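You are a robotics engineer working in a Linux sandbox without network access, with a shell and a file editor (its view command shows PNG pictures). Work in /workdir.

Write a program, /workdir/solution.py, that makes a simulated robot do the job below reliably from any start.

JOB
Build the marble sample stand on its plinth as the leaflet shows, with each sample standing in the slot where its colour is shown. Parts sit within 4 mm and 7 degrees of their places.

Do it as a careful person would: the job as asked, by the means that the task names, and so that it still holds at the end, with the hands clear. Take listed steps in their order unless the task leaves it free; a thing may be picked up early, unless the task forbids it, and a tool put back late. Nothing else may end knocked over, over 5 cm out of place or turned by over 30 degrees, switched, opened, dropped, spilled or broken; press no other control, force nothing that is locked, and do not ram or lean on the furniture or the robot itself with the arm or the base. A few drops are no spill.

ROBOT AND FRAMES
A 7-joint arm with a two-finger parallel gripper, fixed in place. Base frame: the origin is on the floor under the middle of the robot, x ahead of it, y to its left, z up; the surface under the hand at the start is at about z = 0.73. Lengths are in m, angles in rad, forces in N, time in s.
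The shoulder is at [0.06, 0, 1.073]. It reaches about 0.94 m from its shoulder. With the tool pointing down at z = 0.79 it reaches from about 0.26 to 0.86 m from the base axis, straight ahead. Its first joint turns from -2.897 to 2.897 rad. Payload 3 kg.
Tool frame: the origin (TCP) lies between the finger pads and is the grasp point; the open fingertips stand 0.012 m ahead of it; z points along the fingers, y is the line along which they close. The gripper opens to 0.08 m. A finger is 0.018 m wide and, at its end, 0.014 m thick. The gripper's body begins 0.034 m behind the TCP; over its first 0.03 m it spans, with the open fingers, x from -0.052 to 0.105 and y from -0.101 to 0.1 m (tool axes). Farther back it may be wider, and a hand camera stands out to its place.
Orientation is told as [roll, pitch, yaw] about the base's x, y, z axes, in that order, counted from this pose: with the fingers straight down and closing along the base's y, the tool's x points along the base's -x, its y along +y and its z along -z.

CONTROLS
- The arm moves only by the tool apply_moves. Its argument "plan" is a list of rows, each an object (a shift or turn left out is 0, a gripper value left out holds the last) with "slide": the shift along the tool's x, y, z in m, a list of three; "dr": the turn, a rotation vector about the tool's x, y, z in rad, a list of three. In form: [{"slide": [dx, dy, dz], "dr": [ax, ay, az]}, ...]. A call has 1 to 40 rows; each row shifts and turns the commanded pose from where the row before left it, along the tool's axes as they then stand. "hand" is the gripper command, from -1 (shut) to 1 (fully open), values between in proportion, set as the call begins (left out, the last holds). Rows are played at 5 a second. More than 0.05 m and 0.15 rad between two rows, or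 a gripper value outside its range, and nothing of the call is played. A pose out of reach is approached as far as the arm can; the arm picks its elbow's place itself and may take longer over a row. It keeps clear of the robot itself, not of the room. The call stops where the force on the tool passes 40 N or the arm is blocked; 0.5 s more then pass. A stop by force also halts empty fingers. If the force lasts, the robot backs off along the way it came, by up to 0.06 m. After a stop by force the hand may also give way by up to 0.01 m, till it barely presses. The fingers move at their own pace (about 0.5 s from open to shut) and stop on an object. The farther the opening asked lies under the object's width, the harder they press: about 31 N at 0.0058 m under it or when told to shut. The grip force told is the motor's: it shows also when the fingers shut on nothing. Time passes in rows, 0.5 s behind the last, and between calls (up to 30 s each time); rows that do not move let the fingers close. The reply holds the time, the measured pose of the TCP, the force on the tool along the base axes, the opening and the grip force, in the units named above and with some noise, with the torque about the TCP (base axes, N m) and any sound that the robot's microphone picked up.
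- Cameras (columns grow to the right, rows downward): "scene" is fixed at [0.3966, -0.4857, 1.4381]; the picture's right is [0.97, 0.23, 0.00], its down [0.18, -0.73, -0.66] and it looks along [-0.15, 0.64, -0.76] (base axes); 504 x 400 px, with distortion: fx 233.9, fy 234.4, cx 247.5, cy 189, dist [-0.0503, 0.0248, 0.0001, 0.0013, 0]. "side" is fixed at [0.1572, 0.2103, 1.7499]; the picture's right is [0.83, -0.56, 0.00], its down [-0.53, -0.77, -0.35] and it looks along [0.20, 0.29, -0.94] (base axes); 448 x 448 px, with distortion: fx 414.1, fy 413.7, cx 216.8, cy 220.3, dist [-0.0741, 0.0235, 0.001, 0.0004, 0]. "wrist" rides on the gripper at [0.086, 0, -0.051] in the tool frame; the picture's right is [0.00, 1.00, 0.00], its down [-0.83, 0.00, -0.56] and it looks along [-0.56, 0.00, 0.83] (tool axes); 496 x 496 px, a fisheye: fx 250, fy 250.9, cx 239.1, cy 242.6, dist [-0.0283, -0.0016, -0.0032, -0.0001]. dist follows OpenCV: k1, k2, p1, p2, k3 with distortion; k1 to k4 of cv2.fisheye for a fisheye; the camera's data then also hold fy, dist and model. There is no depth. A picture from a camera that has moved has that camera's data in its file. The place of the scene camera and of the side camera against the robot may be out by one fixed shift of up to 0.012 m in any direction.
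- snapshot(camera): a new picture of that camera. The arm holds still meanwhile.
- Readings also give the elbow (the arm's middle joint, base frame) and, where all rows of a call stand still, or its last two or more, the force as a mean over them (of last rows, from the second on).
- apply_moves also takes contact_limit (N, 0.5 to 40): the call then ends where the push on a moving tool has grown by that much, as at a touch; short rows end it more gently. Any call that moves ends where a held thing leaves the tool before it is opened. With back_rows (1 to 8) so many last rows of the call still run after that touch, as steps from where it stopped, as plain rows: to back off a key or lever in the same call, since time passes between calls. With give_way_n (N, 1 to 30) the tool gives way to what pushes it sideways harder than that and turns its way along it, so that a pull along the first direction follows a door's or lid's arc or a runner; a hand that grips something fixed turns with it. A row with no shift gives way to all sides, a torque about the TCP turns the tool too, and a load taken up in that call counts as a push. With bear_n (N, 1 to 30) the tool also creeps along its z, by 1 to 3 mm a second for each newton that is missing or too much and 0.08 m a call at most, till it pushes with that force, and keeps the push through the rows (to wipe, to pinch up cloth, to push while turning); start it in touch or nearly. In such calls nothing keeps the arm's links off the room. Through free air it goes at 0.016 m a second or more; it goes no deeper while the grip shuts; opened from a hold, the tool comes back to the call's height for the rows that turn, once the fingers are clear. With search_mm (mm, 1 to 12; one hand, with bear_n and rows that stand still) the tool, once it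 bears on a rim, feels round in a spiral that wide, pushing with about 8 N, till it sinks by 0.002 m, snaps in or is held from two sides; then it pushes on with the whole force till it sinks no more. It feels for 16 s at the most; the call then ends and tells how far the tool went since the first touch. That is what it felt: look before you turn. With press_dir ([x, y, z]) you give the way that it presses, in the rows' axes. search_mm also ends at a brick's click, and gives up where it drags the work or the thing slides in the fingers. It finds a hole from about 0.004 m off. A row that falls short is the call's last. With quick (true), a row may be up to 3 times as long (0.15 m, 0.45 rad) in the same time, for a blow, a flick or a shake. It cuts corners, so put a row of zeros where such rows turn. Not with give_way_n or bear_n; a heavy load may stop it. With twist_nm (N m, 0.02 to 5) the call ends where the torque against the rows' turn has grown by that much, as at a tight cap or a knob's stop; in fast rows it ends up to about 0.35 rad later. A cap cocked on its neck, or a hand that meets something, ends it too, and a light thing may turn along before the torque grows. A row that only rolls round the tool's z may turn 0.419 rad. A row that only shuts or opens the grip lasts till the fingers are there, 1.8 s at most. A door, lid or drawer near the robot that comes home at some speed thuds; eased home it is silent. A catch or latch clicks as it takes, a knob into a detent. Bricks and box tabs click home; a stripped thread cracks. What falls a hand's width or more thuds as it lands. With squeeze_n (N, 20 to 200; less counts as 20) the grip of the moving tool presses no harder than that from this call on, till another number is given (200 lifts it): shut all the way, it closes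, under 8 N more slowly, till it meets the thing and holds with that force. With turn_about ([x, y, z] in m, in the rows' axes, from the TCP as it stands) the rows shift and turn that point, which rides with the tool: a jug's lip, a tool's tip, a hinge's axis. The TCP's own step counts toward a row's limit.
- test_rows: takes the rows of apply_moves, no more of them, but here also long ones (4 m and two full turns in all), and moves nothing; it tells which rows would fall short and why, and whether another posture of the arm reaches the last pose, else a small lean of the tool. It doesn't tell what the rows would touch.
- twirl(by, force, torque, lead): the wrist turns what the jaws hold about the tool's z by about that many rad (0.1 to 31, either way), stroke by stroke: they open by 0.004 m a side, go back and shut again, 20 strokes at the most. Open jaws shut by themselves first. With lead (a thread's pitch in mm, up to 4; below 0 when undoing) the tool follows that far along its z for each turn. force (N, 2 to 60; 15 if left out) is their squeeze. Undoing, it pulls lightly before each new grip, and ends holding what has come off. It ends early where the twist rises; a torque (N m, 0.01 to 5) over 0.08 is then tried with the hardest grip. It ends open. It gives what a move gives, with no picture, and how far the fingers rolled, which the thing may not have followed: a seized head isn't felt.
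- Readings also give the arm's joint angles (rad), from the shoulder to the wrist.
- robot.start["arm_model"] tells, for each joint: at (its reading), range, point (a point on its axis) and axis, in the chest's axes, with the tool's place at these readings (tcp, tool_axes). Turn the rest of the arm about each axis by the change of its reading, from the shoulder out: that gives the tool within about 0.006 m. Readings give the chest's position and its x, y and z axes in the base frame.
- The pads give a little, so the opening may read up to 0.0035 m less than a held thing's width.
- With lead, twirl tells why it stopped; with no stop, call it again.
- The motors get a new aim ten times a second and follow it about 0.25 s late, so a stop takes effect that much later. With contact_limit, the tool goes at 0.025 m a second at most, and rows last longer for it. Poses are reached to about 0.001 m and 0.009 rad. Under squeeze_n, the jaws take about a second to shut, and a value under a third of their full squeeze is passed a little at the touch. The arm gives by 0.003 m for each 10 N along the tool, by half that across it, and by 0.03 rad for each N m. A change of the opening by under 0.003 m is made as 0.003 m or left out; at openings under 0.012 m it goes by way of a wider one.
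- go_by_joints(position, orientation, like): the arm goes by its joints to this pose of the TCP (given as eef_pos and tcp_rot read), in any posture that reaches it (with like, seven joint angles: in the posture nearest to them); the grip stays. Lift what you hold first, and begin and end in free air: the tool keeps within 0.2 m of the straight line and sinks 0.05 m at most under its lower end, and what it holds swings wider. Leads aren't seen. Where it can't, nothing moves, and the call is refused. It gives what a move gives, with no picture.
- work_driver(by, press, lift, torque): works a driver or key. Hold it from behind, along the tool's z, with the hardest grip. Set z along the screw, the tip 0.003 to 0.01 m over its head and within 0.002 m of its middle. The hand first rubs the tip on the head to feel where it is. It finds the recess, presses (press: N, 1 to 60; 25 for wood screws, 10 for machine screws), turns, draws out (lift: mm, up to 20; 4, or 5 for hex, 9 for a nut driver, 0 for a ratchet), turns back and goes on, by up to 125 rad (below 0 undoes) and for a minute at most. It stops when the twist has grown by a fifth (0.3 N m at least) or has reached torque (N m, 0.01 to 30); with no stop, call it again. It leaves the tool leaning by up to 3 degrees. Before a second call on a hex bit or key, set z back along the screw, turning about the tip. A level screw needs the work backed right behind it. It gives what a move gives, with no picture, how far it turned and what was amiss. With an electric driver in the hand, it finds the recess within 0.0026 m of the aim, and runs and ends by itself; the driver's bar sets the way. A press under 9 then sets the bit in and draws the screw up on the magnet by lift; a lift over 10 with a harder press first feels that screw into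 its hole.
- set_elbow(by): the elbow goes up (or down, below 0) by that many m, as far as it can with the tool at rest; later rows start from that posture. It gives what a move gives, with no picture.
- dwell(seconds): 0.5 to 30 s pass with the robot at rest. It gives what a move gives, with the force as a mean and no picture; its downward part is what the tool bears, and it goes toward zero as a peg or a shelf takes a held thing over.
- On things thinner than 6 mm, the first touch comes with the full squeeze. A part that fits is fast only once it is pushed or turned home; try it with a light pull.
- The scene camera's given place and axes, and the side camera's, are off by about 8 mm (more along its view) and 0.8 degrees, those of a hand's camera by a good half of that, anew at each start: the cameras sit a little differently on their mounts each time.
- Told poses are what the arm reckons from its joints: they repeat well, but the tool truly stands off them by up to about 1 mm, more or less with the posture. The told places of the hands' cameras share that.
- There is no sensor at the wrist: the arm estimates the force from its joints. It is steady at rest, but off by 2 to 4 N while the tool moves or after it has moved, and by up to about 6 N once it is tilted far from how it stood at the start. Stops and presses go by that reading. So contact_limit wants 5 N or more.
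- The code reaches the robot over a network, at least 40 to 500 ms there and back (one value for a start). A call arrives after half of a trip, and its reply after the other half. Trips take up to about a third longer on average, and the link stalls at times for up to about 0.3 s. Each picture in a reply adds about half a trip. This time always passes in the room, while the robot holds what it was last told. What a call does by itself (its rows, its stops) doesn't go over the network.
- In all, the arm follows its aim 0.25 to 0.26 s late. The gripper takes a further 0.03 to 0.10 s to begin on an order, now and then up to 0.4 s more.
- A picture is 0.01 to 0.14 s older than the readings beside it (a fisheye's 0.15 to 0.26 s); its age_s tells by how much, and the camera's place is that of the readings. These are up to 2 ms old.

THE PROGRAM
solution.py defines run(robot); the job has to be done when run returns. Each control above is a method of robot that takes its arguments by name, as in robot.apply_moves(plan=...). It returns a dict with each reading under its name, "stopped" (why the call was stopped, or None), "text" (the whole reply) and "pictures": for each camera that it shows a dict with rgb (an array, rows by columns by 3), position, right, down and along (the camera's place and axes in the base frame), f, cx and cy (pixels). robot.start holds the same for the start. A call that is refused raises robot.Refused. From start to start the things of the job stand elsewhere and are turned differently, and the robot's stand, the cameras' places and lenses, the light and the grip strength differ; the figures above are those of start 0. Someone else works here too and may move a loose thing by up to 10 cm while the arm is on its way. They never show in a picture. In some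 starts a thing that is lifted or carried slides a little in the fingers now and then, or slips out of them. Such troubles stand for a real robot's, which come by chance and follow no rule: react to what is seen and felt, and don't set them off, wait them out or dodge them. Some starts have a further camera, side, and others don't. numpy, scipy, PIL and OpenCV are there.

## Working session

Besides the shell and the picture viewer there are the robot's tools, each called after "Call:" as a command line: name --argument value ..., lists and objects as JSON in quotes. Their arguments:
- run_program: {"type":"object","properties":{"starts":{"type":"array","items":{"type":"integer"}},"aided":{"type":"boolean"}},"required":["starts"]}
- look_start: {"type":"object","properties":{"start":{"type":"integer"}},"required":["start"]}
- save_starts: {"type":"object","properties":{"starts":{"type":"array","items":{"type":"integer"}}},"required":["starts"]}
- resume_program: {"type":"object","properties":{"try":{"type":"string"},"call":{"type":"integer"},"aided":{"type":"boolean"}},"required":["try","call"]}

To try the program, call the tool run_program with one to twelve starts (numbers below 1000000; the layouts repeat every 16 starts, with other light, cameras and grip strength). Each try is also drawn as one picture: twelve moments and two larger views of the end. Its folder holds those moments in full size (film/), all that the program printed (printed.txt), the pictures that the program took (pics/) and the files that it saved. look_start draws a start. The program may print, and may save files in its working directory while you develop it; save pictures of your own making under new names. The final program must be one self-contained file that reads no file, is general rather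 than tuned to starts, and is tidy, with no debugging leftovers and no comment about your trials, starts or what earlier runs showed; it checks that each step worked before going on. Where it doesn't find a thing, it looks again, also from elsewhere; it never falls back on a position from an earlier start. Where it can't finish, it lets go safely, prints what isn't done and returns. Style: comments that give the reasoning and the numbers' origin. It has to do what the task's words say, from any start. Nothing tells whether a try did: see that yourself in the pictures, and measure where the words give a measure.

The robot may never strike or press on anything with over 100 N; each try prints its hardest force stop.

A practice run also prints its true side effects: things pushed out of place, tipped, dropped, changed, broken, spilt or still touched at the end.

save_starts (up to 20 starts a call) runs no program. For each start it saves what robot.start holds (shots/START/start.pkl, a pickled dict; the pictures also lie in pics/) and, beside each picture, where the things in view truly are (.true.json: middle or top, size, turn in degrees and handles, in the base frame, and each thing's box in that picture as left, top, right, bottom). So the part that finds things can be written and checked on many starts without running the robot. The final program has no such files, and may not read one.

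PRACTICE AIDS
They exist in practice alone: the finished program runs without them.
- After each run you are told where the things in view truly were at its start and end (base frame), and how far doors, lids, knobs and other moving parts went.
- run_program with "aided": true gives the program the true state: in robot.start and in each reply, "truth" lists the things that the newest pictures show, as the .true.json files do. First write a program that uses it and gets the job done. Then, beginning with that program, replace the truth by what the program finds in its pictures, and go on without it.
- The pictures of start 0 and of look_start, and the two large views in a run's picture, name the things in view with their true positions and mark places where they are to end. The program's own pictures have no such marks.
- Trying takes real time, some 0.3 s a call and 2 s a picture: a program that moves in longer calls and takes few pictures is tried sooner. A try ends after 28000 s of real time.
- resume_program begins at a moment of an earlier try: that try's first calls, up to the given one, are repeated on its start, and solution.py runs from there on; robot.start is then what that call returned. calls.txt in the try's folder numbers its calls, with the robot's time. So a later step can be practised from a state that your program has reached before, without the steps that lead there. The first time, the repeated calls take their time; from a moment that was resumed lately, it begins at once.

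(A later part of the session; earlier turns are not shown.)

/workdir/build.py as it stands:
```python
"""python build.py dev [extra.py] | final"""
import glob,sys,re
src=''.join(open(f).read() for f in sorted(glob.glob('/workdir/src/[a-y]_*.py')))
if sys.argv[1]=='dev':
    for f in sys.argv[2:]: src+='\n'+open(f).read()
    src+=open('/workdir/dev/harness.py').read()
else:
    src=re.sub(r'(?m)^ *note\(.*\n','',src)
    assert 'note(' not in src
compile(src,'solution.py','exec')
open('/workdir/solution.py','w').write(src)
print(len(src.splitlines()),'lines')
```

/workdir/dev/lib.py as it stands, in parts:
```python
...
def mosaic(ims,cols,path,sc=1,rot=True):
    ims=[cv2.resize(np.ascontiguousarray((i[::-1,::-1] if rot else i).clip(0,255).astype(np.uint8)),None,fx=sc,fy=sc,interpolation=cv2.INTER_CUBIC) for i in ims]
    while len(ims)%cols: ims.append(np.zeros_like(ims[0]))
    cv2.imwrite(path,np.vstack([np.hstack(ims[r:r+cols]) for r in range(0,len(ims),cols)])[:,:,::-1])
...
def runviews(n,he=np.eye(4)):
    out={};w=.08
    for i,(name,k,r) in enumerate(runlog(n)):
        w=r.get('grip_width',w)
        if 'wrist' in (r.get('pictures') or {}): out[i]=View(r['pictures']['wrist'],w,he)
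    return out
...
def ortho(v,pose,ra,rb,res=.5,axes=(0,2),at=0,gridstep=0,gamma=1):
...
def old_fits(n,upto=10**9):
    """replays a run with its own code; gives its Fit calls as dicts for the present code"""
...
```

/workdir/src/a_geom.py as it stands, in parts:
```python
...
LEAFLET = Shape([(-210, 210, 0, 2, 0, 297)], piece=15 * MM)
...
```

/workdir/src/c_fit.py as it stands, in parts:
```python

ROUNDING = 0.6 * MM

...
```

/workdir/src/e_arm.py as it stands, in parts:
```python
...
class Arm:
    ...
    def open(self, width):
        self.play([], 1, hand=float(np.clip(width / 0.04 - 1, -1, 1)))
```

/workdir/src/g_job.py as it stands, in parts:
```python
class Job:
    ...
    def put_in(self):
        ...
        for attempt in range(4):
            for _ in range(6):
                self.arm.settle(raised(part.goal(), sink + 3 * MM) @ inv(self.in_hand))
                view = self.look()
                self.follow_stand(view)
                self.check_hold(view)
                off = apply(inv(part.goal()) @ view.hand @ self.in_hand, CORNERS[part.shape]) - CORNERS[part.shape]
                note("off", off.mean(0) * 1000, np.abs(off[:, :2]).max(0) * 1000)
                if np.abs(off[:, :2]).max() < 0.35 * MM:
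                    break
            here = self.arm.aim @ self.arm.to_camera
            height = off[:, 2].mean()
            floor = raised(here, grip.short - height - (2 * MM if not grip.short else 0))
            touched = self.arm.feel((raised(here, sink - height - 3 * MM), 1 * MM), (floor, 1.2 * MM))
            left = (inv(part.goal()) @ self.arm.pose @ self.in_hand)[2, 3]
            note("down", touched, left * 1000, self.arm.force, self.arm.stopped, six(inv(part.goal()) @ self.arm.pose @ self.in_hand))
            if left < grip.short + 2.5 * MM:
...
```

```bash
cd /workdir && cat dev/lib.py dev/harness.py dev/plan_test.py && ls runs
```

```text
import glob,os,pickle,json,sys
_src=''.join(open(f).read() for f in sorted(glob.glob('/workdir/src/[a-y]_*.py')))
exec(compile(_src,'src','exec'))
np.set_printoptions(suppress=True,linewidth=200,precision=3)
sys.path.insert(0,'/workdir')
def start(i): return pickle.load(open(f'/workdir/shots/{i}/start.pkl','rb'))
def truth(i):
    cwd=os.getcwd(); os.chdir('/workdir'); import truthtab; t=truthtab.things(i%16); os.chdir(cwd); return t
def tpose(t,z):
    return shift(t['centre'][0],t['centre'][1],z)@turn(Z*t['yaw']*DEG)
def mosaic(ims,cols,path,sc=1,rot=True):
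    ims=[cv2.resize(np.ascontiguousarray((i[::-1,::-1] if rot else i).clip(0,255).astype(np.uint8)),None,fx=sc,fy=sc,interpolation=cv2.INTER_CUBIC) for i in ims]
    while len(ims)%cols: ims.append(np.zeros_like(ims[0]))
    cv2.imwrite(path,np.vstack([np.hstack(ims[r:r+cols]) for r in range(0,len(ims),cols)])[:,:,::-1])
def overlay(view,parts,others=(),sc=3,crop=True,pad=25,col=(0,255,255)):
    e=Edges(view,parts,others,3)
    im=cv2.resize(((view.rgb/255)**0.75*255).clip(0,255).astype(np.uint8),None,fx=sc,fy=sc,interpolation=cv2.INTER_CUBIC)
    m,miss=agreement(e.place,e.quality,np.zeros(len(e.place)),1.5)
    for p,q in zip(e.pixels,m):
        cv2.circle(im,tuple(np.rint(((p+.5)*sc-.5)*8).astype(int).tolist()),8,(0,255,0) if q>.4 else (255,255,0) if q>.15 else (255,0,0),-1,cv2.LINE_AA,3)
    if crop and len(e.pixels):
        a=(e.pixels.min(0)-pad).clip(0).astype(int)*sc;b=(e.pixels.max(0)+pad).astype(int)*sc
        im=im[a[1]:b[1],a[0]:b[0]]
    return im[::-1,::-1]
def sheet(ims,path,W=1500):
    rows=[];row=[];w=0
    for i in ims:
        if row and w+i.shape[1]>W: rows.append(row);row=[];w=0
        row.append(i);w+=i.shape[1]+4
    rows.append(row);out=[]
    W=max(sum(i.shape[1]+4 for i in r) for r in rows)
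    for r in rows:
        h=max(i.shape[0] for i in r)+4;c=np.zeros((h,W,3),np.uint8);x=0
        for i in r: c[:i.shape[0],x:x+i.shape[1]]=i;x+=i.shape[1]+4
        out.append(c)
    cv2.imwrite(path,np.vstack(out)[:,:,::-1])
def six(p): s=as_six(p); return np.r_[s[:3]/MM,s[3:]/DEG].round(2)
def note(*a): print(' '.join(str(np.round(x, 2).tolist()) if isinstance(x, (np.ndarray, float)) else str(x) for x in a))
def rundir(n): return glob.glob('/workdir/runs/%03d_start%s'%(int(str(n).split('_')[0]),(str(n).split('_')+['*'])[1]))[0]
def runlog(n):
    L=pickle.load(open(rundir(n)+'/log.pkl','rb'))
    for name,k,r in L[1:]:
        for p in (r.get('pictures') or {}).values(): p['rgb']=cv2.imdecode(p['rgb'],1)
    return L
def runviews(n,he=np.eye(4)):
    out={};w=.08
    for i,(name,k,r) in enumerate(runlog(n)):
        w=r.get('grip_width',w)
        if 'wrist' in (r.get('pictures') or {}): out[i]=View(r['pictures']['wrist'],w,he)
    return out
def runstart(n): return int(re.search(r'start(\d+)',rundir(n)).group(1))
import re
def ortho(v,pose,ra,rb,res=.5,axes=(0,2),at=0,gridstep=0,gamma=1):
    A,B=np.meshgrid(np.arange(ra[0],ra[1],res),np.arange(rb[1],rb[0],-res))
    P=np.full(A.shape+(3,),float(at));P[...,axes[0]]=A;P[...,axes[1]]=B
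    im=(((sample_image(v.rgb,v.pixels(apply(pose,P*MM)),cv2.INTER_CUBIC).clip(0,255)/255)**gamma)*255).astype(np.uint8).copy()
    if gridstep:
        for x in np.arange(np.ceil(ra[0]/gridstep)*gridstep,ra[1],gridstep):
            i=int(round((x-ra[0])/res));im[::5,min(i,im.shape[1]-1)]=(0,255,255);cv2.putText(im,'%d'%x,(i+1,10),0,.33,(255,0,255))
        for y in np.arange(np.ceil(rb[0]/gridstep)*gridstep,rb[1],gridstep):
            i=int(round((rb[1]-y)/res));im[min(i,im.shape[0]-1),::5]=(0,255,255);cv2.putText(im,'%d'%y,(1,i-1),0,.33,(255,0,255))
    return im
class EndOfLog(Exception): pass
class Replay:
    class Refused(Exception): pass
    def __init__(s,n,upto=10**9): s.L=runlog(n);s.start=s.L[0][2];s.i=0;s.upto=upto
    def __getattr__(s,name):
        def call(**k):
            if s.i+1>=len(s.L) or s.i>=s.upto: raise EndOfLog()
            if s.L[s.i+1][0]!=name: print('replay diverges at',s.i+1,name,s.L[s.i+1][0]); raise EndOfLog()
            s.i+=1; return s.L[s.i][2]
        return call
def replay(n,upto=10**9,quiet=True):
    """runs the current src on a log; returns {call: [Fit,...]} and the job"""
    global note,Fit,Job
    R=Replay(n,upto);fits={};old=note,Fit.__init__,Job.__init__;jobs=[]
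    pr=note
    note=(lambda *a:None) if quiet else (lambda *a:pr('[%d]'%R.i,*a))
    def init(self,*a,**k): old[1](self,*a,**k); fits.setdefault(R.i,[]).append(self)
    def jinit(self,*a,**k): jobs.append(self); old[2](self,*a,**k)
    Fit.__init__=init;Job.__init__=jinit
    try: run(R)
    except (EndOfLog,Trouble) as e: print('end',R.i,repr(e))
    finally: note,Fit.__init__,Job.__init__=old
    return fits,jobs[0],R
def fitpic(f,k=0,**kw): return overlay(f.views[k],[(s,f.move@p) for s,p in f.parts],f.others,**kw)
NAMES='PLINTH RAIL RACK CHEEK_HOLDER CHEEK HEADER SAMPLE LEAFLET'.split()
def old_fits(n,upto=10**9):
    """replays a run with its own code; gives its Fit calls as dicts for the present code"""
    cache='/tmp/fits_%s_%d.pkl'%(n,upto);R=Replay(n,upto)
    if not os.path.exists(cache):
        import inspect
        src=open(rundir(n)+'/solution.py').read().split('# ---- dev harness')[0]
        G={'note':lambda *a:None,'six':six,'print':lambda *a,**k:None};exec(compile(src,'old','exec'),G)
        name={id(G[k]):k for k in NAMES};out=[];fi=G['Fit'].__init__;vi=G['View'].__init__
        def vinit(s,pic,*a,**k): vi(s,pic,*a,**k);s.idx=0 if pic is R.start['pictures']['wrist'] else R.i
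        def finit(s,*a,**k):
            fi(s,*a,**k);b=inspect.signature(fi).bind(s,*a,**k);b.apply_defaults();d=dict(b.arguments);del d['self']
            d['views']=[(v.idx,v.opening,v.camera.copy(),v.hand.copy()) for v in d['views']]
            for key in('parts','others'): d[key]=[(name[id(sh)],p.copy()) for sh,p in d[key]]
            who=[f.function for f in inspect.stack(0)[1:4]]
            out.append(dict(i=R.i,who=who,args=d,move=s.move,support=s.support))
        G['Fit'].__init__=finit;G['View'].__init__=vinit
        try: G['run'](R)
        except BaseException as e: print('end',R.i,repr(e)[:80])
        pickle.dump(out,open(cache,'wb'))
    out=pickle.load(open(cache,'rb'));V={}
    for f in out:
        d=f['args'];vs=[]
        for idx,op,cam,hand in d['views']:
            if idx not in V: V[idx]=View(R.L[idx][2]['pictures']['wrist'],op,np.eye(4))
            import copy;v=copy.copy(V[idx]);v.camera,v.hand=cam,hand;vs.append(v)
        d['views']=vs;f['shape']=d['parts'][0][0]
        for key in('parts','others'): d[key]=[(globals()[k],p) for k,p in d[key]]
    return out


# ---- dev harness (never in the final file)
import pickle as _pickle, time as _time, traceback as _tb
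_run = run
class _Spy:
    def __init__(s, robot):
        s._r = robot; s.start = robot.start; s.Refused = robot.Refused; s.log = [('start', {}, robot.start)]
    def __getattr__(s, name):
        f = getattr(s._r, name)
        def call(**k):
            r = f(**k)
            q = dict(r)
            if q.get('pictures'):
                q['pictures'] = {c: dict(p, rgb=cv2.imencode('.png', np.asarray(p['rgb'], np.uint8))[1]) for c, p in q['pictures'].items()}
            s.log.append((name, k, q))
            return r
        return call
_notes = []
def note(*a):
    _notes.append('[%d] ' % (len(_spy.log) - 1) + ' '.join(str(np.round(x, 2).tolist()) if isinstance(x, (np.ndarray, float)) else str(x) for x in a))
def six(p):
    s = as_six(p); return np.r_[s[:3] / MM, s[3:] / DEG].round(2)
def run(robot):
    global _spy
    _spy = _Spy(robot); del _notes[:]
    t = _time.process_time()
    try:
        _run(_spy)
    except Exception:
        note(_tb.format_exc()); print(_tb.format_exc()[-600:])
    finally:
        note('cpu', _time.process_time() - t)
        _pickle.dump(_spy.log, open('log.pkl', 'wb'))
        open('notes.txt', 'w').write('\n'.join(_notes) + '\n')
# plans all grips and routes on the 16 layouts from the truth, with no robot
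exec(open('/workdir/dev/lib.py').read())
import time
LEAF={3:(.442,.784,-47),0:(.366,.822,-35),15:(.364,.868,-44),8:(.573,.706,-53),9:(.781,.279,-87.6)}
PL={15:(.423,.564,-45),1:(.648,-.1,-90),3:(.529,.458,-45),7:(.4875,.4935,-45),13:(.648,-.1,-90),14:(.529,.458,-45)}
class FakeArm:
    width=.08
    def go(s,*t,**k): s.pose=t[-1]; s.way.append(len(t))
    def open(s,w): s.width=w
def world(i):
    T=truth(i);g=lambda n:[t for t in T if t['name']==n]
    j=Job.__new__(Job);j.table=.73;j.held=None;j.arm=FakeArm();j.arm.way=[]
    P=tpose(g('stand plinth')[0],.752) if g('stand plinth') else shift(*PL[i][:2],.752)@turn(Z*PL[i][2]*DEG)
    j.plinth=Part('plinth',PLINTH,P);j.plinth.built=True
    header=Part('header',HEADER,tpose(g('header sign')[0],.736));rack=Part('rack',RACK,header.pose@inv(HEADER_HELD))
    cs=sorted(g('stepped cheek'),key=lambda t:-t['centre'][1]);cheeks=[Part('cheek',CHEEK,tpose(t,.736)) for t in cs]
    holder=Part('holder',CHEEK_HOLDER,cheeks[0].pose@inv(CHEEKS_HELD[0]))
    rails=[Part('rail',RAIL,tpose(t,.754)) for t in g('slotted rail')]
    S=[Part(c,SAMPLE,tpose(g(c+' marble sample')[0],.736)) for c in 'black green yellow red blue white brown grey pink'.split()]
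    j.things=[j.plinth,rack,holder,header]+cheeks+rails+S
    if i in LEAF: j.things.append(Part('leaf',LEAFLET,shift(*LEAF[i][:2],.733)@turn(Z*LEAF[i][2]*DEG)@SHEET))
    for cheek, side in zip(cheeks, (-1, 1)): cheek.seats = [(j.plinth, shift(side * CHEEK_X * MM, CHEEK_Y * MM, -SLOT_DEPTH * MM))]
    for rail,(y, floor) in zip(rails, SEATS): rail.seats = [(cheek, shift(0, y * MM, (floor - NOTCH + 24) * MM)) for cheek in cheeks]
    header.seats = [(cheek, shift(0, FORK[0] * MM, (FORK[1] - NOTCH) * MM)) for cheek in cheeks]
    for k,s in enumerate(S):
        host,y=((j.plinth,FRONT_Y),(rails[0],0),(rails[1],0))[k//3];s.seats=[(host,shift((-1,1,0)[k%3]*PITCH*MM,y*MM,-SLOT_DEPTH*MM))]
    j.parts=cheeks+rails+[header]+S;j.arm.pose=P@looking_at(0,0,0,300,75,15)
    return j
if __name__=='__main__':
  note=lambda *a:None
  for i in map(int,sys.argv[1:]):
    j=world(i);out=[];t=time.time()
    for p in j.parts:
        try:
            g=j.choose_grip(p);tool=p.pose@g.rock@g.tool
            out.append('%s(%s t%d r%d %.3f)'%(p.name[:4],','.join('%d'%round(x*1000) for x in g.tool[:3,3]),round(np.degrees(np.arcsin(g.tool[2,0]))*-1),round(six(g.rock)[3]),wrist(tool)[0]))
            j.travel(raised(tool,.04),g.opening);j.held=p;j.in_hand=inv(g.tool);j.arm.pose=raised(tool,.055 if p.shape is SAMPLE else .045);j.arm.width=g.width
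            j.travel(raised(p.goal(),SINK[p.shape]+.012)@g.tool)
        except Trouble as e: out.append('!!'+str(e))
        j.held=None;p.pose=p.goal();j.arm.pose=raised(p.pose@g.tool,.045);j.arm.width=g.width+.006
    print(i,round(time.time()-t),' '.join(out))
002_start3
003_start9
004_start11
005_start9
006_start9
007_start16
007_start19
007_start24
007_start31
008_start9
009_start20
009_start27
009_start9
```

View /workdir/start0/pics/000_scene.png

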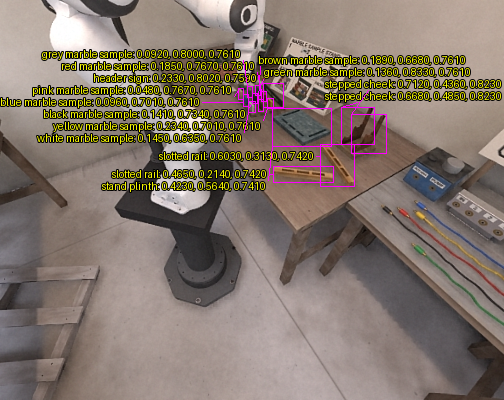

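View /workdir/start0/pics/000_wrist.png

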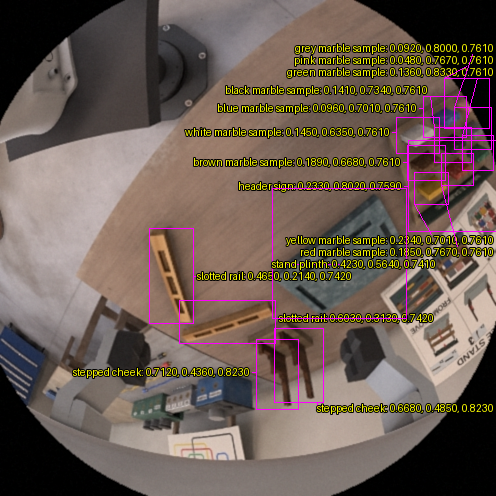

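```bash
cd /workdir && ls pics | head -50; ls /tmp/*.png | tail -40; cat runs/009_start20/notes.txt | cut -c1-220 | head -120
```

```text
/tmp/a.png
/tmp/b.png
/tmp/c.png
/tmp/d.png
/tmp/m_scene.png
/tmp/m_side.png
/tmp/m_wrist.png
/tmp/v_side.png
/tmp/v_wrist.png
[16] calib 8 [0.05, 5.23, -5.71, -0.51, -0.13, 0.01] [647.41, 1.05, 753.28] 0.55
[16] colours [4, 8, 6, 7, 2, 1, 5, 0, 3] 0.17
[16] grip left cheek 0.0 [0.0, 2.0, 70.0, 23.51, -23.51, 87.75] 0.0 0.0 [0.56, -0.29] [0.46, 0.26]
[16] grip left cheek 0.0 [0.0, 2.0, 70.0, 23.51, -23.51, 87.75] 0.0 0.0 [0.56, -0.29] [0.46, 0.26]
[20] refit left cheek [-0.42, 0.69, 0.38, -0.0, -0.08, -0.3] 0.77 72
[22] at grip [0.45, 0.58, -0.42, -0.01, 0.21, 0.21]
[23] closed 11.8 [-1.3, -1.2, -1.0] [0.32, 0.69, -0.46, 0.34, 0.27, -0.09]
[26] centre [-0.63, 1.02, -0.16, 0.44, -1.2, 0.78] 0.86
[26] hold 11.8 [-0.02, -0.04, -0.33, 0.14, -0.23, 0.11] [0.52, 0.07, 0.31, 0.11, 0.14, 0.07] 0.87 48
[28] stand [-0.25, -0.16, 0.52, -0.03, -0.01, -0.08] [0.08, 0.13, 0.15, 0.1, 0.08, 0.08] 0.92 88
[28] hold 11.8 [-0.38, -0.05, 0.03, 0.11, -0.25, 0.14] [0.53, 0.07, 0.3, 0.12, 0.15, 0.07] 0.91 48
[30] stand [-0.05, -0.02, 0.24, -0.02, -0.02, 0.11] [0.09, 0.12, 0.13, 0.09, 0.07, 0.08] 0.88 89
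[30] hold 11.8 [0.03, -0.01, -0.29, 0.09, -0.16, 0.03] [0.57, 0.07, 0.32, 0.12, 0.15, 0.07] 0.84 48
[30] off [0.44, -0.04, 18.7] [0.68, 0.07]
[32] stand [0.1, 0.04, -0.55, 0.15, 0.08, -0.01] [0.09, 0.13, 0.17, 0.11, 0.07, 0.08] 0.89 83
[32] hold 11.8 [-0.21, 0.01, -0.4, 0.11, -0.18, 0.02] [0.56, 0.07, 0.32, 0.12, 0.14, 0.07] 0.84 48
[32] off [-0.05, 0.12, 19.13] [0.07, 0.12]
[33] down False 0.04 [0.3, -0.4, 2.0] None [-0.08, 0.58, 0.04, 0.06, 0.12, 0.07]
[36] stand [-0.14, -0.06, 0.39, -0.02, 0.01, -0.06] [0.08, 0.12, 0.17, 0.11, 0.07, 0.07] 0.91 97
[36] refit left cheek [-0.42, 0.25, -0.16, 0.04, 0.02, 0.12] 0.8 79
[36] grip right cheek 0.0 [0.0, 2.0, 70.0, 23.51, -23.51, 87.75] 0.0 0.0 [0.58, -0.41] [0.46, -0.25]
[36] grip right cheek 0.0 [0.0, 2.0, 70.0, 23.51, -23.51, 87.75] 0.0 0.0 [0.58, -0.41] [0.46, -0.25]
[40] refit right cheek [-0.62, 1.27, 0.29, -0.04, 0.07, -0.22] 0.81 73
[42] at grip [0.44, 0.89, 0.06, 0.07, -0.17, -0.09]
[43] closed 11.8 [-1.0, -2.1, -1.7] [0.43, 0.79, 0.07, 0.13, -0.17, -0.18]
[46] hold 11.8 [-0.07, -0.02, -0.37, 0.18, -0.25, 0.08] [0.52, 0.06, 0.29, 0.12, 0.15, 0.07] 0.87 50
[48] stand [-0.21, -0.26, 0.2, -0.07, -0.04, 0.14] [0.07, 0.11, 0.2, 0.11, 0.11, 0.06] 0.86 94
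[48] hold 11.8 [0.36, -0.03, -0.31, 0.06, -0.11, 0.09] [0.51, 0.06, 0.29, 0.12, 0.14, 0.07] 0.87 50
[50] stand [-0.01, -0.14, 0.09, -0.01, 0.01, -0.01] [0.07, 0.11, 0.19, 0.1, 0.11, 0.06] 0.87 84
[50] hold 11.8 [-0.1, 0.0, 0.19, -0.02, 0.03, -0.01] [0.51, 0.07, 0.32, 0.12, 0.14, 0.07] 0.84 48
[50] off [-0.2, 0.21, 18.92] [0.41, 0.24]
[52] stand [-0.1, -0.06, -0.03, -0.03, -0.01, -0.01] [0.07, 0.11, 0.19, 0.1, 0.11, 0.06] 0.86 84
[52] hold 11.8 [-0.05, -0.02, 0.19, -0.05, 0.05, 0.01] [0.53, 0.07, 0.32, 0.12, 0.15, 0.07] 0.84 48
[52] off [-0.16, 0.18, 19.17] [0.19, 0.19]
[53] down True -0.53 [-0.4, -2.5, -2.3] stopped in row 20: the force on the tool changed by as much as was asked; the commanded pose now lies on the row's line, as far along as the tool got [0.23, 1.17, -0.53, 0.05, 0.02
[56] stand [0.12, 0.23, 0.14, 0.05, -0.05, 0.0] [0.07, 0.12, 0.23, 0.12, 0.11, 0.06] 0.78 109
[56] refit right cheek [0.2, 0.97, -0.5, -0.15, -0.01, 0.01] 0.8 79
[56] grip front rail 0.0 [0.0, 0.0, -8.0, 0.0, 0.0, 180.0] 0.0 0.0 [0.5, -0.68] [0.49, -1.57]
[56] grip front rail 0.0 [0.0, 0.0, -8.0, 0.0, 0.0, 180.0] 0.0 0.0 [0.5, -0.68] [0.49, -1.57]
[60] refit front rail [-0.77, -0.34, 0.23, -0.0, 0.08, 0.0] 0.9 141
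[62] at grip [0.0, 0.01, -0.08, -0.35, 0.22, -0.11]
[63] closed 27.8 [0.7, -1.4, -0.1] [0.0, 0.01, -0.28, -0.35, 0.22, -0.11]
[66] hold 27.8 [0.24, 0.01, -0.12, -0.09, -0.06, 0.13] [0.28, 0.04, 0.17, 0.12, 0.11, 0.04] 0.85 90
[68] stand [0.15, 0.19, -0.3, 0.09, -0.1, 0.02] [0.08, 0.08, 0.09, 0.08, 0.07, 0.05] 0.79 146
[68] hold 27.8 [0.41, 0.14, -0.2, 0.02, -0.09, 0.09] [0.27, 0.04, 0.17, 0.12, 0.11, 0.04] 0.85 90
[70] stand [-0.19, -0.02, -0.19, 0.0, 0.01, 0.02] [0.09, 0.1, 0.1, 0.09, 0.08, 0.05] 0.79 135
[70] hold 27.8 [-0.02, -0.02, 0.06, -0.06, 0.04, 0.01] [0.27, 0.04, 0.17, 0.12, 0.11, 0.04] 0.86 90
[70] off [0.3, -0.32, 20.94] [0.31, 0.51]
[72] stand [0.44, -0.08, 0.11, 0.01, 0.01, 0.0] [0.08, 0.09, 0.09, 0.08, 0.07, 0.05] 0.8 138
[72] hold 27.8 [-0.32, -0.01, 0.21, -0.13, 0.11, 0.02] [0.27, 0.04, 0.17, 0.12, 0.11, 0.04] 0.84 90
[72] off [0.06, 0.29, 21.62] [0.07, 0.5]
[74] stand [-0.14, 0.04, -0.02, -0.02, 0.01, 0.02] [0.08, 0.09, 0.09, 0.08, 0.08, 0.05] 0.8 136
[74] hold 27.8 [-0.26, -0.01, 0.19, -0.1, 0.09, 0.02] [0.27, 0.04, 0.17, 0.12, 0.11, 0.04] 0.85 90
[74] off [-0.33, 0.15, 21.1] [0.35, 0.4]
[76] stand [-0.26, 0.08, -0.28, -0.01, -0.01, -0.01] [0.08, 0.09, 0.09, 0.08, 0.07, 0.05] 0.8 138
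[76] hold 27.8 [-0.22, -0.01, 0.14, -0.07, 0.06, 0.01] [0.27, 0.04, 0.17, 0.12, 0.11, 0.04] 0.85 90
[76] off [-0.0, 0.41, 21.69] [0.01, 0.86]
[78] stand [0.02, -0.33, 0.12, 0.08, -0.05, 0.02] [0.09, 0.09, 0.09, 0.08, 0.07, 0.05] 0.8 138
[78] hold 27.8 [-0.33, -0.02, 0.23, -0.14, 0.11, 0.02] [0.27, 0.04, 0.17, 0.12, 0.11, 0.04] 0.85 90
[78] off [0.17, 0.52, 20.73] [0.18, 0.9]
[80] stand [0.01, 0.38, 0.26, -0.04, 0.03, -0.02] [0.09, 0.09, 0.09, 0.09, 0.07, 0.05] 0.79 137
[80] hold 27.8 [-0.32, -0.02, 0.2, -0.1, 0.08, 0.02] [0.27, 0.04, 0.17, 0.12, 0.11, 0.04] 0.85 90
[80] off [0.43, -0.13, 21.13] [0.44, 0.52]
[81] down False 0.53 [-1.0, -1.1, 3.9] None [-0.27, -0.41, 0.53, 0.19, 0.32, 0.04]
[84] stand [0.16, 0.1, -0.27, -0.1, 0.08, -0.02] [0.06, 0.05, 0.09, 0.06, 0.06, 0.04] 0.78 201
[84] refit front rail [-0.2, -0.21, 0.15, 0.15, 0.11, -0.07] 0.9 142
[84] grip back rail 0.0 [0.0, 0.0, -8.0, 0.0, 0.0, 180.0] 0.0 0.0 [0.41, -0.37] [0.53, -1.58]
[84] grip back rail 0.0 [0.0, 0.0, -8.0, 0.0, 0.0, 180.0] 0.0 0.0 [0.41, -0.37] [0.53, -1.58]
[88] refit back rail [-0.78, 0.06, 0.16, -0.0, 0.05, 0.01] 0.9 141
[90] at grip [-0.2, -0.34, 0.1, -0.11, 0.07, -0.26]
[91] closed 27.8 [0.0, -1.1, -2.0] [-0.3, -0.34, 0.3, -0.11, 0.07, -0.26]
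[94] hold 27.8 [-0.22, 0.0, -0.61, -0.1, -0.11, 0.19] [0.27, 0.05, 0.18, 0.12, 0.11, 0.04] 0.84 88
[96] stand [0.4, -0.1, 0.0, 0.12, 0.08, -0.08] [0.08, 0.06, 0.1, 0.06, 0.05, 0.03] 0.87 248
[96] hold 27.8 [0.27, 0.18, -0.96, -0.4, -0.25, 0.11] [0.28, 0.04, 0.18, 0.14, 0.13, 0.04] 0.78 87
[98] stand [-0.28, -0.32, -0.06, 0.01, -0.02, -0.0] [0.07, 0.05, 0.09, 0.05, 0.05, 0.03] 0.86 239
[98] hold 27.8 [-0.35, -0.04, 0.34, -0.13, 0.13, 0.02] [0.28, 0.04, 0.19, 0.13, 0.12, 0.04] 0.81 88
[98] off [-0.87, -0.02, 21.25] [0.88, 0.25]
[100] stand [-0.01, 0.14, 0.21, 0.01, 0.01, -0.01] [0.07, 0.06, 0.1, 0.05, 0.05, 0.03] 0.86 241
[100] hold 27.8 [-0.17, -0.02, 0.18, -0.04, 0.07, 0.0] [0.28, 0.04, 0.19, 0.13, 0.12, 0.04] 0.81 88
[100] off [-0.2, 0.16, 21.01] [0.21, 0.53]
[102] stand [0.13, 0.18, -0.16, -0.02, -0.03, 0.02] [0.07, 0.06, 0.09, 0.05, 0.05, 0.03] 0.85 249
[102] hold 27.8 [-0.02, 0.02, 0.08, -0.3, 0.25, 0.05] [0.29, 0.04, 0.19, 0.15, 0.13, 0.04] 0.78 88
[102] off [0.32, 0.18, 21.64] [0.33, 0.47]
[104] stand [0.06, -0.29, 0.11, 0.01, 0.02, 0.01] [0.07, 0.06, 0.09, 0.06, 0.05, 0.03] 0.85 249
[104] hold 27.8 [0.29, 0.03, -0.08, -0.16, 0.2, 0.03] [0.39, 0.04, 0.23, 0.17, 0.13, 0.04] 0.78 88
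[104] off [-0.36, -0.16, 20.71] [0.37, 0.48]
[106] stand [-0.2, 0.49, -0.03, 0.01, -0.0, -0.02] [0.09, 0.06, 0.11, 0.06, 0.05, 0.03] 0.86 243
[106] hold 27.8 [-0.27, -0.05, 0.28, -0.15, 0.12, 0.02] [0.28, 0.04, 0.18, 0.13, 0.12, 0.04] 0.81 88
[106] off [-0.14, -0.05, 21.6] [0.15, 0.61]
[108] stand [0.23, -0.43, -0.21, -0.01, 0.03, -0.01] [0.11, 0.08, 0.18, 0.06, 0.05, 0.03] 0.86 237
[108] hold 27.8 [-0.38, -0.05, 0.36, -0.14, 0.14, 0.01] [0.28, 0.04, 0.18, 0.13, 0.12, 0.04] 0.8 88
[108] off [-0.23, -0.01, 21.17] [0.24, 0.32]
[109] down True 11.67 [0.2, 2.0, 0.5] stopped in row 13: the force on the tool changed by as much as was asked; the commanded pose now lies on the row's line, as far along as the tool got [0.0, 0.24, 11.67, -0.11, 0.03, 
[113] stand [-0.1, 0.16, 0.23, -0.03, -0.01, -0.01] [0.14, 0.1, 0.28, 0.05, 0.04, 0.03] 0.86 243
[113] hold 27.8 [0.03, 0.02, -0.04, -0.25, 0.85, 0.01] [0.29, 0.04, 0.18, 0.13, 0.12, 0.04] 0.78 89
[113] off [0.41, -0.47, 20.53] [0.42, 0.5]
[115] stand [0.22, 0.16, 0.36, 0.02, -0.05, -0.01] [0.14, 0.1, 0.31, 0.05, 0.04, 0.03] 0.86 244
[115] hold 27.8 [-0.04, 0.02, 0.01, -0.22, 0.83, -0.0] [0.29, 0.04, 0.18, 0.14, 0.12, 0.04] 0.77 89
[115] off [0.28, -0.26, 20.91] [0.3, 0.28]
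[116] down True 1.5 [0.3, -1.0, 0.6] stopped in row 21: the force on the tool changed by as much as was asked; the commanded pose now lies on the row's line, as far along as the tool got [0.88, -0.09, 1.5, 0.24, 0.43, -0
[119] stand [-0.11, 0.07, -0.26, -0.05, 0.08, -0.02] [0.14, 0.08, 0.31, 0.04, 0.04, 0.02] 0.81 361
[119] refit back rail [0.08, -0.13, 0.02, 0.21, -0.08, -0.17] 0.91 142
[119] grip header 0.0 [45.0, 0.0, 36.0, 0.0, 0.0, 180.0] 0.0 0.0 [0.63, -0.98] [0.57, -1.64]
[119] grip header 0.0 [45.0, 0.0, 36.0, 0.0, 0.0, 180.0] 0.0 0.0 [0.63, -0.98] [0.57, -1.64]
[123] refit header [-0.8, -0.37, -0.38, 0.01, 0.03, -0.18] 0.8 62
[125] at grip [0.0, 0.12, -0.17, 0.02, 0.09, -0.3]
[126] closed 5.8 [0.7, -1.6, 0.0] [0.0, 0.12, -0.17, 0.02, 0.09, -0.3]
[129] hold 5.8 [-0.45, -0.04, -1.72, -0.07, 0.03, 0.11] [1.46, 0.06, 0.47, 0.16, 0.17, 0.06] 0.79 47
[131] stand [0.18, 0.55, -0.01, -0.13, 0.13, -0.04] [0.25, 0.14, 0.51, 0.07, 0.06, 0.04] 0.86 416
[131] hold 5.8 [-0.33, -0.01, -1.13, -0.02, 0.01, 0.07] [1.48, 0.07, 0.51, 0.16, 0.18, 0.06] 0.72 47
[133] stand [0.03, -0.23, -0.34, 0.13, -0.1, -0.01] [0.28, 0.14, 0.51, 0.07, 0.06, 0.04] 0.84 425
[133] hold 5.8 [-0.1, -0.07, -0.56, 0.04, -0.08, 0.08] [1.47, 0.07, 0.52, 0.16, 0.18, 0.07] 0.65 47
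[133] off [-0.02, 1.12, 26.97] [0.03, 1.43]
[135] stand [0.25, 0.29, 0.48, -0.05, -0.02, 0.01] [0.25, 0.14, 0.48, 0.06, 0.06, 0.04] 0.85 420
[135] hold 5.8 [-0.2, -0.06, -0.56, 0.01, -0.07, 0.06] [1.47, 0.07, 0.49, 0.16, 0.18, 0.06] 0.75 47
[135] off [-0.41, -0.69, 26.71] [0.42, 0.94]
[137] stand [0.5, 0.07, 0.6, -0.06, 0.02, -0.03] [0.23, 0.14, 0.46, 0.06, 0.05, 0.04] 0.86 426
[137] hold 5.8 [-0.18, -0.02, -0.47, -0.01, -0.01, 0.02] [1.47, 0.07, 0.52, 0.16, 0.17, 0.06] 0.7 47
[137] off [-0.38, -0.16, 27.09] [0.39, 0.3]
[139] stand [1.49, 0.77, 1.02, 0.33, -0.6, 0.08] [0.34, 0.15, 0.58, 0.09, 0.08, 0.05] 0.64 452
```

```bash
cd /workdir && cat > /tmp/leaf.py <<'E'
exec(open('/workdir/dev/lib.py').read())
V=runviews('4_11')
print(list(V))
mosaic([v.rgb for v in V.values()][:24],6,'/tmp/a.png',.5)
V=runviews('2_3')
print(list(V))
mosaic([v.rgb for v in V.values()][:24],6,'/tmp/b.png',.5)
E
python /tmp/leaf.py; ls runs/002_start3 runs/002_start3/pics runs/004_start11 runs/004_start11/pics | head -80
```

```text
[]
runs/002_start3:
pics

runs/002_start3/pics:
000_scene.json
000_scene.png
000_side.json
000_side.png
000_wrist.json
000_wrist.png

runs/004_start11:
calls.txt
film
film.png
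log.pkl
pics
printed.txt
solution.py

runs/004_start11/pics:
000_scene.json
000_scene.png
000_side.json
000_side.png
000_wrist.json
000_wrist.png
005_scene.json
005_scene.png
007_scene.json
007_scene.png
011_scene.json
011_scene.png
013_scene.json
013_scene.png
018_scene.json
018_scene.png
020_scene.json
020_scene.png
026_wrist.json
026_wrist.pngTraceback (most recent call last):
  File "/tmp/leaf.py", line 4, in <module>
    mosaic([v.rgb for v in V.values()][:24],6,'/tmp/a.png',.5)
    ~~~~~~^^^^^^^^^^^^^^^^^^^^^^^^^^^^^^^^^^^^^^^^^^^^^^^^^^^^
  File "<string>", line 14, in mosaic
    return _nx.concatenate(arrs, 0, dtype=dtype, casting=casting)
           ~~~~~~~~~~~~~~~^^^^^^^^^^^^^^^^^^^^^^^^^^^^^^^^^^^^^^^
ValueError: need at least one array to concatenate
```

```bash
cd /workdir && cat > /tmp/leaf.py <<'E'
exec(open('/workdir/dev/lib.py').read())
F=old_fits('9_20',20)
best=None
for f in F:
    if f['args']['parts'][0][0] is LEAFLET and (best is None or f['support']>best['support']): best=f
pose=best['move']@best['args']['parts'][0][1]
v=best['args']['views'][0]
cv2.imwrite('/tmp/a.png',ortho(v,pose,(-215,215),(-5,300),.4)[:,:,::-1])
E
python /tmp/leaf.py; ls runs/00[3-6]*/pics | wc -l
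```

```text
end 20 EndOfLog()
135
```

View /tmp/a.png

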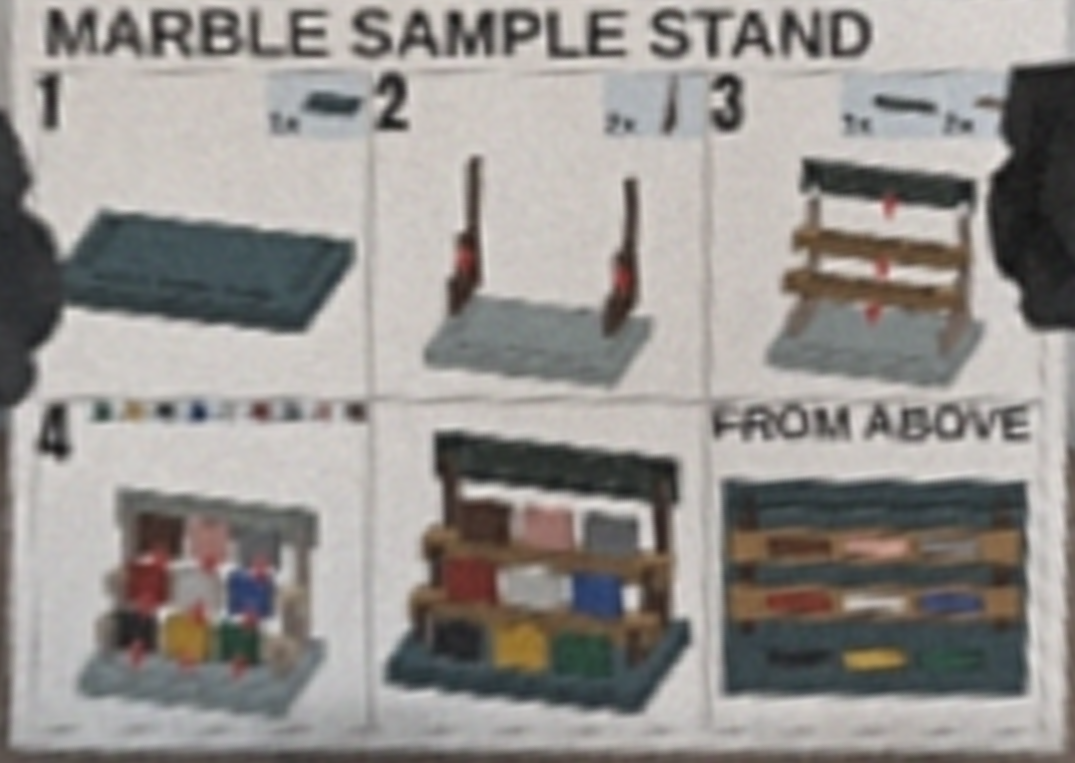

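```bash
cd /workdir && sed -i 's/^ROUNDING = 0.6 \* MM/ROUNDING = 0.4 * MM/' src/c_fit.py && sed -i 's/< 0.35 \* MM:/< 0.5 * MM:/' src/g_job.py && python build.py dev
```

```text
1138 lines
```

Call:
run_program --starts '[20]' --aided true

```text
start 20: the program ran to its end; ended at 118 s after 76 calls; force stops 0; side effects: ss cheek1 is still touched; picture: runs/010_start20/film.png
truly, at the start (base frame, m): stepped cheek middle [0.761, -0.191, 0.823], turned -94.0 degrees; stepped cheek middle [0.756, -0.257, 0.823], turned -94.0 degrees; slotted rail middle [0.513, -0.161, 0.742], turned 2.0 degrees; slotted rail middle [0.512, -0.35, 0.742], turned 1.0 degrees; header sign middle [0.744, 0.29, 0.759], turned -104.0 degrees; black marble sample middle [0.633, 0.317, 0.761], turned -104.0 degrees; yellow marble sample middle [0.666, 0.224, 0.761], turned -104.0 degrees; green marble sample middle [0.706, 0.384, 0.761], turned -104.0 degrees; red marble sample middle [0.686, 0.304, 0.761], turned -104.0 degrees; white marble sample middle [0.56, 0.251, 0.761], turned -104.0 degrees; blue marble sample middle [0.579, 0.331, 0.761], turned -104.0 degrees; brown marble sample middle [0.613, 0.238, 0.761], turned -104.0 degrees; pink marble sample middle [0.599, 0.41, 0.761], turned -104.0 degrees; grey marble sample middle [0.653, 0.397, 0.761], turned -104.0 degrees; white marble tile middle [0.532, 0.517, 0.737], turned -94.0 degrees; sample holder middle [0.662, 0.31, 0.739], turned -104.0 degrees
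truly, at the end (base frame, m): stepped cheek middle [0.667, 0.104, 0.823], turned -90.0 degrees; stepped cheek middle [0.668, -0.104, 0.843], turned -90.0 degrees; slotted rail middle [0.513, -0.161, 0.742], turned 2.0 degrees; slotted rail middle [0.512, -0.35, 0.742], turned 1.0 degrees; header sign middle [0.744, 0.29, 0.759], turned -104.0 degrees; black marble sample middle [0.633, 0.317, 0.761], turned -104.0 degrees; yellow marble sample middle [0.666, 0.224, 0.761], turned -104.0 degrees; green marble sample middle [0.706, 0.384, 0.761], turned -104.0 degrees; red marble sample middle [0.686, 0.304, 0.761], turned -104.0 degrees; white marble sample middle [0.56, 0.251, 0.761], turned -104.0 degrees; blue marble sample middle [0.579, 0.331, 0.761], turned -104.0 degrees; brown marble sample middle [0.613, 0.238, 0.761], turned -104.0 degrees; pink marble sample middle [0.599, 0.41, 0.761], turned -104.0 degrees; grey marble sample middle [0.653, 0.397, 0.761], turned -104.0 degrees; stand plinth middle [0.648, 0.0, 0.741], turned -90.0 degrees; cheek holder middle [0.759, -0.223, 0.742], turned -94.0 degrees
Traceback (most recent call last):
  File "solution.py", line 1132, in run
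    _run(_spy)
    ~~~~^^^^^^
  File "solution.py", line 1101, in run
    job.put_in()
    ~~~~~~~~~~^^
  File "solution.py", line 1074, in put_in
    raise Trouble(f"the {part.name} does not go in")
<run_path>.Trouble: the right cheek does not go in
```

```bash
cd /workdir && cut -c1-250 runs/010_start20/notes.txt | sed 's/stopped in row.*got//' | head -100
```

```text
[16] calib 8 [0.22, 5.06, -5.48, -0.52, -0.16, 0.02] [647.39, 1.0, 753.22] 0.56
[16] colours [4, 8, 6, 7, 2, 1, 5, 0, 3] 0.17
[16] grip left cheek 0.0 [0.0, 2.0, 70.0, 23.51, -23.51, 87.75] 0.0 0.0 [0.56, -0.29] [0.46, 0.26]
[16] grip left cheek 0.0 [0.0, 2.0, 70.0, 23.51, -23.51, 87.75] 0.0 0.0 [0.56, -0.29] [0.46, 0.26]
[20] refit left cheek [-0.44, 0.8, -0.03, -0.04, 0.02, -0.32] 0.76 75
[22] at grip [0.65, 0.11, 0.18, -0.08, -0.17, 0.11]
[23] closed 11.8 [-1.3, -2.1, -1.9] [0.49, -0.08, 0.15, -0.25, 0.35, 0.21]
[26] centre [0.11, 1.14, -0.05, 0.52, -0.11, 1.95] 0.89
[26] hold 11.8 [0.16, -0.05, -0.19, 0.09, -0.11, 0.17] [0.48, 0.07, 0.27, 0.11, 0.15, 0.07] 0.89 48
[28] stand [-0.6, -0.22, 0.34, 0.12, 0.04, -0.06] [0.08, 0.14, 0.18, 0.12, 0.08, 0.08] 0.9 86
[28] hold 11.8 [0.15, -0.05, -0.18, 0.08, -0.1, 0.16] [0.48, 0.07, 0.27, 0.11, 0.15, 0.07] 0.91 48
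[30] stand [0.09, 0.13, 0.22, -0.13, 0.0, 0.05] [0.1, 0.14, 0.16, 0.11, 0.08, 0.09] 0.86 83
[30] hold 11.8 [-0.18, -0.04, 0.36, 0.21, 0.12, 0.06] [0.5, 0.07, 0.3, 0.12, 0.15, 0.07] 0.83 48
[30] off [0.38, 0.26, 18.66] [0.59, 0.29]
[32] stand [-0.06, 0.06, -0.09, -0.02, -0.08, 0.04] [0.09, 0.14, 0.16, 0.11, 0.07, 0.09] 0.89 82
[32] hold 11.8 [-0.21, -0.02, 0.37, 0.17, 0.13, 0.03] [0.5, 0.07, 0.27, 0.11, 0.15, 0.07] 0.86 48
[32] off [-0.34, -0.11, 19.67] [0.45, 0.13]
[33] down False -0.43 [0.7, -0.9, 3.3] None [0.05, -0.3, -0.43, -0.07, 0.21, -0.12]
[36] stand [0.21, -0.15, 0.35, 0.14, 0.17, -0.08] [0.08, 0.12, 0.16, 0.1, 0.07, 0.07] 0.92 97
[36] refit left cheek [-0.24, -0.06, 0.36, 0.13, 0.13, -0.02] 0.81 77
[36] grip right cheek 0.0 [0.0, 2.0, 70.0, 23.51, -23.51, 87.75] 0.0 0.0 [0.58, -0.41] [0.46, -0.25]
[36] grip right cheek 0.0 [0.0, 2.0, 70.0, 23.51, -23.51, 87.75] 0.0 0.0 [0.58, -0.41] [0.46, -0.25]
[40] refit right cheek [-1.83, 1.47, 0.34, 0.0, 0.03, -0.39] 0.83 75
[42] at grip [-0.22, -0.28, 0.23, -0.01, 0.24, 0.43]
[43] closed 11.8 [0.3, -2.9, -0.5] [-0.15, -0.39, 0.19, -0.01, 0.36, 0.43]
[46] hold 11.8 [-0.22, -0.01, -0.99, 0.05, -0.31, 0.1] [0.48, 0.06, 0.26, 0.11, 0.15, 0.06] 0.9 50
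[48] stand [-0.38, 0.14, -0.17, -0.0, -0.19, 0.03] [0.07, 0.1, 0.17, 0.1, 0.09, 0.05] 0.87 96
[48] hold 11.8 [-0.07, -0.03, -1.04, 0.01, -0.26, 0.13] [0.47, 0.06, 0.26, 0.11, 0.16, 0.07] 0.91 50
[50] stand [0.22, -0.18, -0.0, -0.05, 0.08, 0.05] [0.07, 0.1, 0.16, 0.09, 0.08, 0.05] 0.88 89
[50] hold 11.8 [-0.02, -0.0, 0.47, 0.01, -0.01, -0.08] [0.58, 0.07, 0.31, 0.13, 0.15, 0.07] 0.79 48
[50] off [0.41, 0.9, 18.7] [0.66, 0.93]
[52] stand [-0.04, 0.15, -0.07, -0.02, -0.04, -0.02] [0.07, 0.1, 0.15, 0.09, 0.09, 0.05] 0.87 89
[52] hold 11.8 [0.27, -0.01, 0.31, 0.01, -0.02, -0.06] [0.58, 0.07, 0.31, 0.13, 0.15, 0.07] 0.82 48
[52] off [0.32, -0.07, 18.63] [0.58, 0.1]
[54] stand [-0.1, -0.19, 0.01, 0.04, -0.0, 0.01] [0.07, 0.1, 0.16, 0.1, 0.09, 0.05] 0.87 89
[54] hold 11.8 [0.18, -0.02, 0.46, 0.08, -0.06, -0.07] [0.57, 0.07, 0.29, 0.13, 0.15, 0.07] 0.82 48
[54] off [0.05, 0.58, 18.47] [0.29, 0.61]
[56] stand [0.04, 0.3, 0.15, 0.02, 0.02, -0.01] [0.07, 0.1, 0.16, 0.1, 0.09, 0.05] 0.88 88
[56] hold 11.8 [0.17, -0.0, 0.27, 0.04, -0.13, -0.04] [0.54, 0.07, 0.31, 0.12, 0.15, 0.07] 0.85 48
[56] off [0.44, -0.13, 18.76] [0.46, 0.13]
[57] down True 14.95 [0.7, -1.3, -1.3]  [0.04, 0.8, 14.95, 0.04, -0.04, 0.1]
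[61] stand [0.17, -0.17, -0.05, -0.06, 0.08, -0.0] [0.07, 0.1, 0.16, 0.1, 0.09, 0.05] 0.87 88
[61] hold 11.8 [0.52, 0.01, -0.11, -0.07, 0.21, -0.13] [0.56, 0.07, 0.29, 0.12, 0.15, 0.07] 0.82 48
[61] off [0.05, -0.43, 18.57] [0.09, 0.43]
[62] down True 13.88 [-0.7, -1.3, -1.7]  [0.15, 0.33, 13.88, -0.18, -0.14, -0.04]
[66] stand [-0.13, 0.08, 0.07, 0.06, -0.04, -0.01] [0.07, 0.1, 0.16, 0.1, 0.09, 0.05] 0.88 89
[66] hold 11.8 [0.47, 0.02, -0.31, -0.16, 0.36, -0.05] [0.6, 0.07, 0.31, 0.14, 0.2, 0.07] 0.71 50
[66] off [0.45, -0.57, 18.93] [0.53, 0.58]
[68] stand [0.24, 0.02, -0.12, 0.03, 0.01, -0.02] [0.07, 0.1, 0.15, 0.1, 0.09, 0.05] 0.86 89
[68] hold 11.8 [-0.21, 0.04, -0.61, -0.14, -0.14, -0.18] [0.54, 0.07, 0.3, 0.13, 0.19, 0.07] 0.73 50
[68] off [0.41, 0.02, 18.93] [0.49, 0.03]
[69] down True 12.94 [0.2, -2.6, -2.6]  [-0.34, 0.57, 12.94, -0.03, -0.02, 0.11]
[73] stand [-0.27, 0.06, -0.0, -0.1, 0.02, 0.03] [0.07, 0.1, 0.15, 0.09, 0.09, 0.05] 0.88 89
[73] hold 11.8 [-0.34, 0.06, -3.1, -0.21, -0.28, -0.3] [0.62, 0.08, 0.31, 0.17, 0.17, 0.08] 0.66 46
[73] off [0.18, 0.02, 18.86] [0.19, 0.03]
[74] down True 12.86 [-0.4, -1.3, -3.6]  [0.09, -0.52, 12.86, 0.16, 0.15, 0.01]
[76] Traceback (most recent call last):
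  File "solution.py", line 1132, in run
    _run(_spy)
    ~~~~^^^^^^
  File "solution.py", line 1101, in run
    job.put_in()
    ~~~~~~~~~~^^
  File "solution.py", line 1074, in put_in
    raise Trouble(f"the {part.name} does not go in")
<run_path>.Trouble: the right cheek does not go in

[76] cpu 13.32
```

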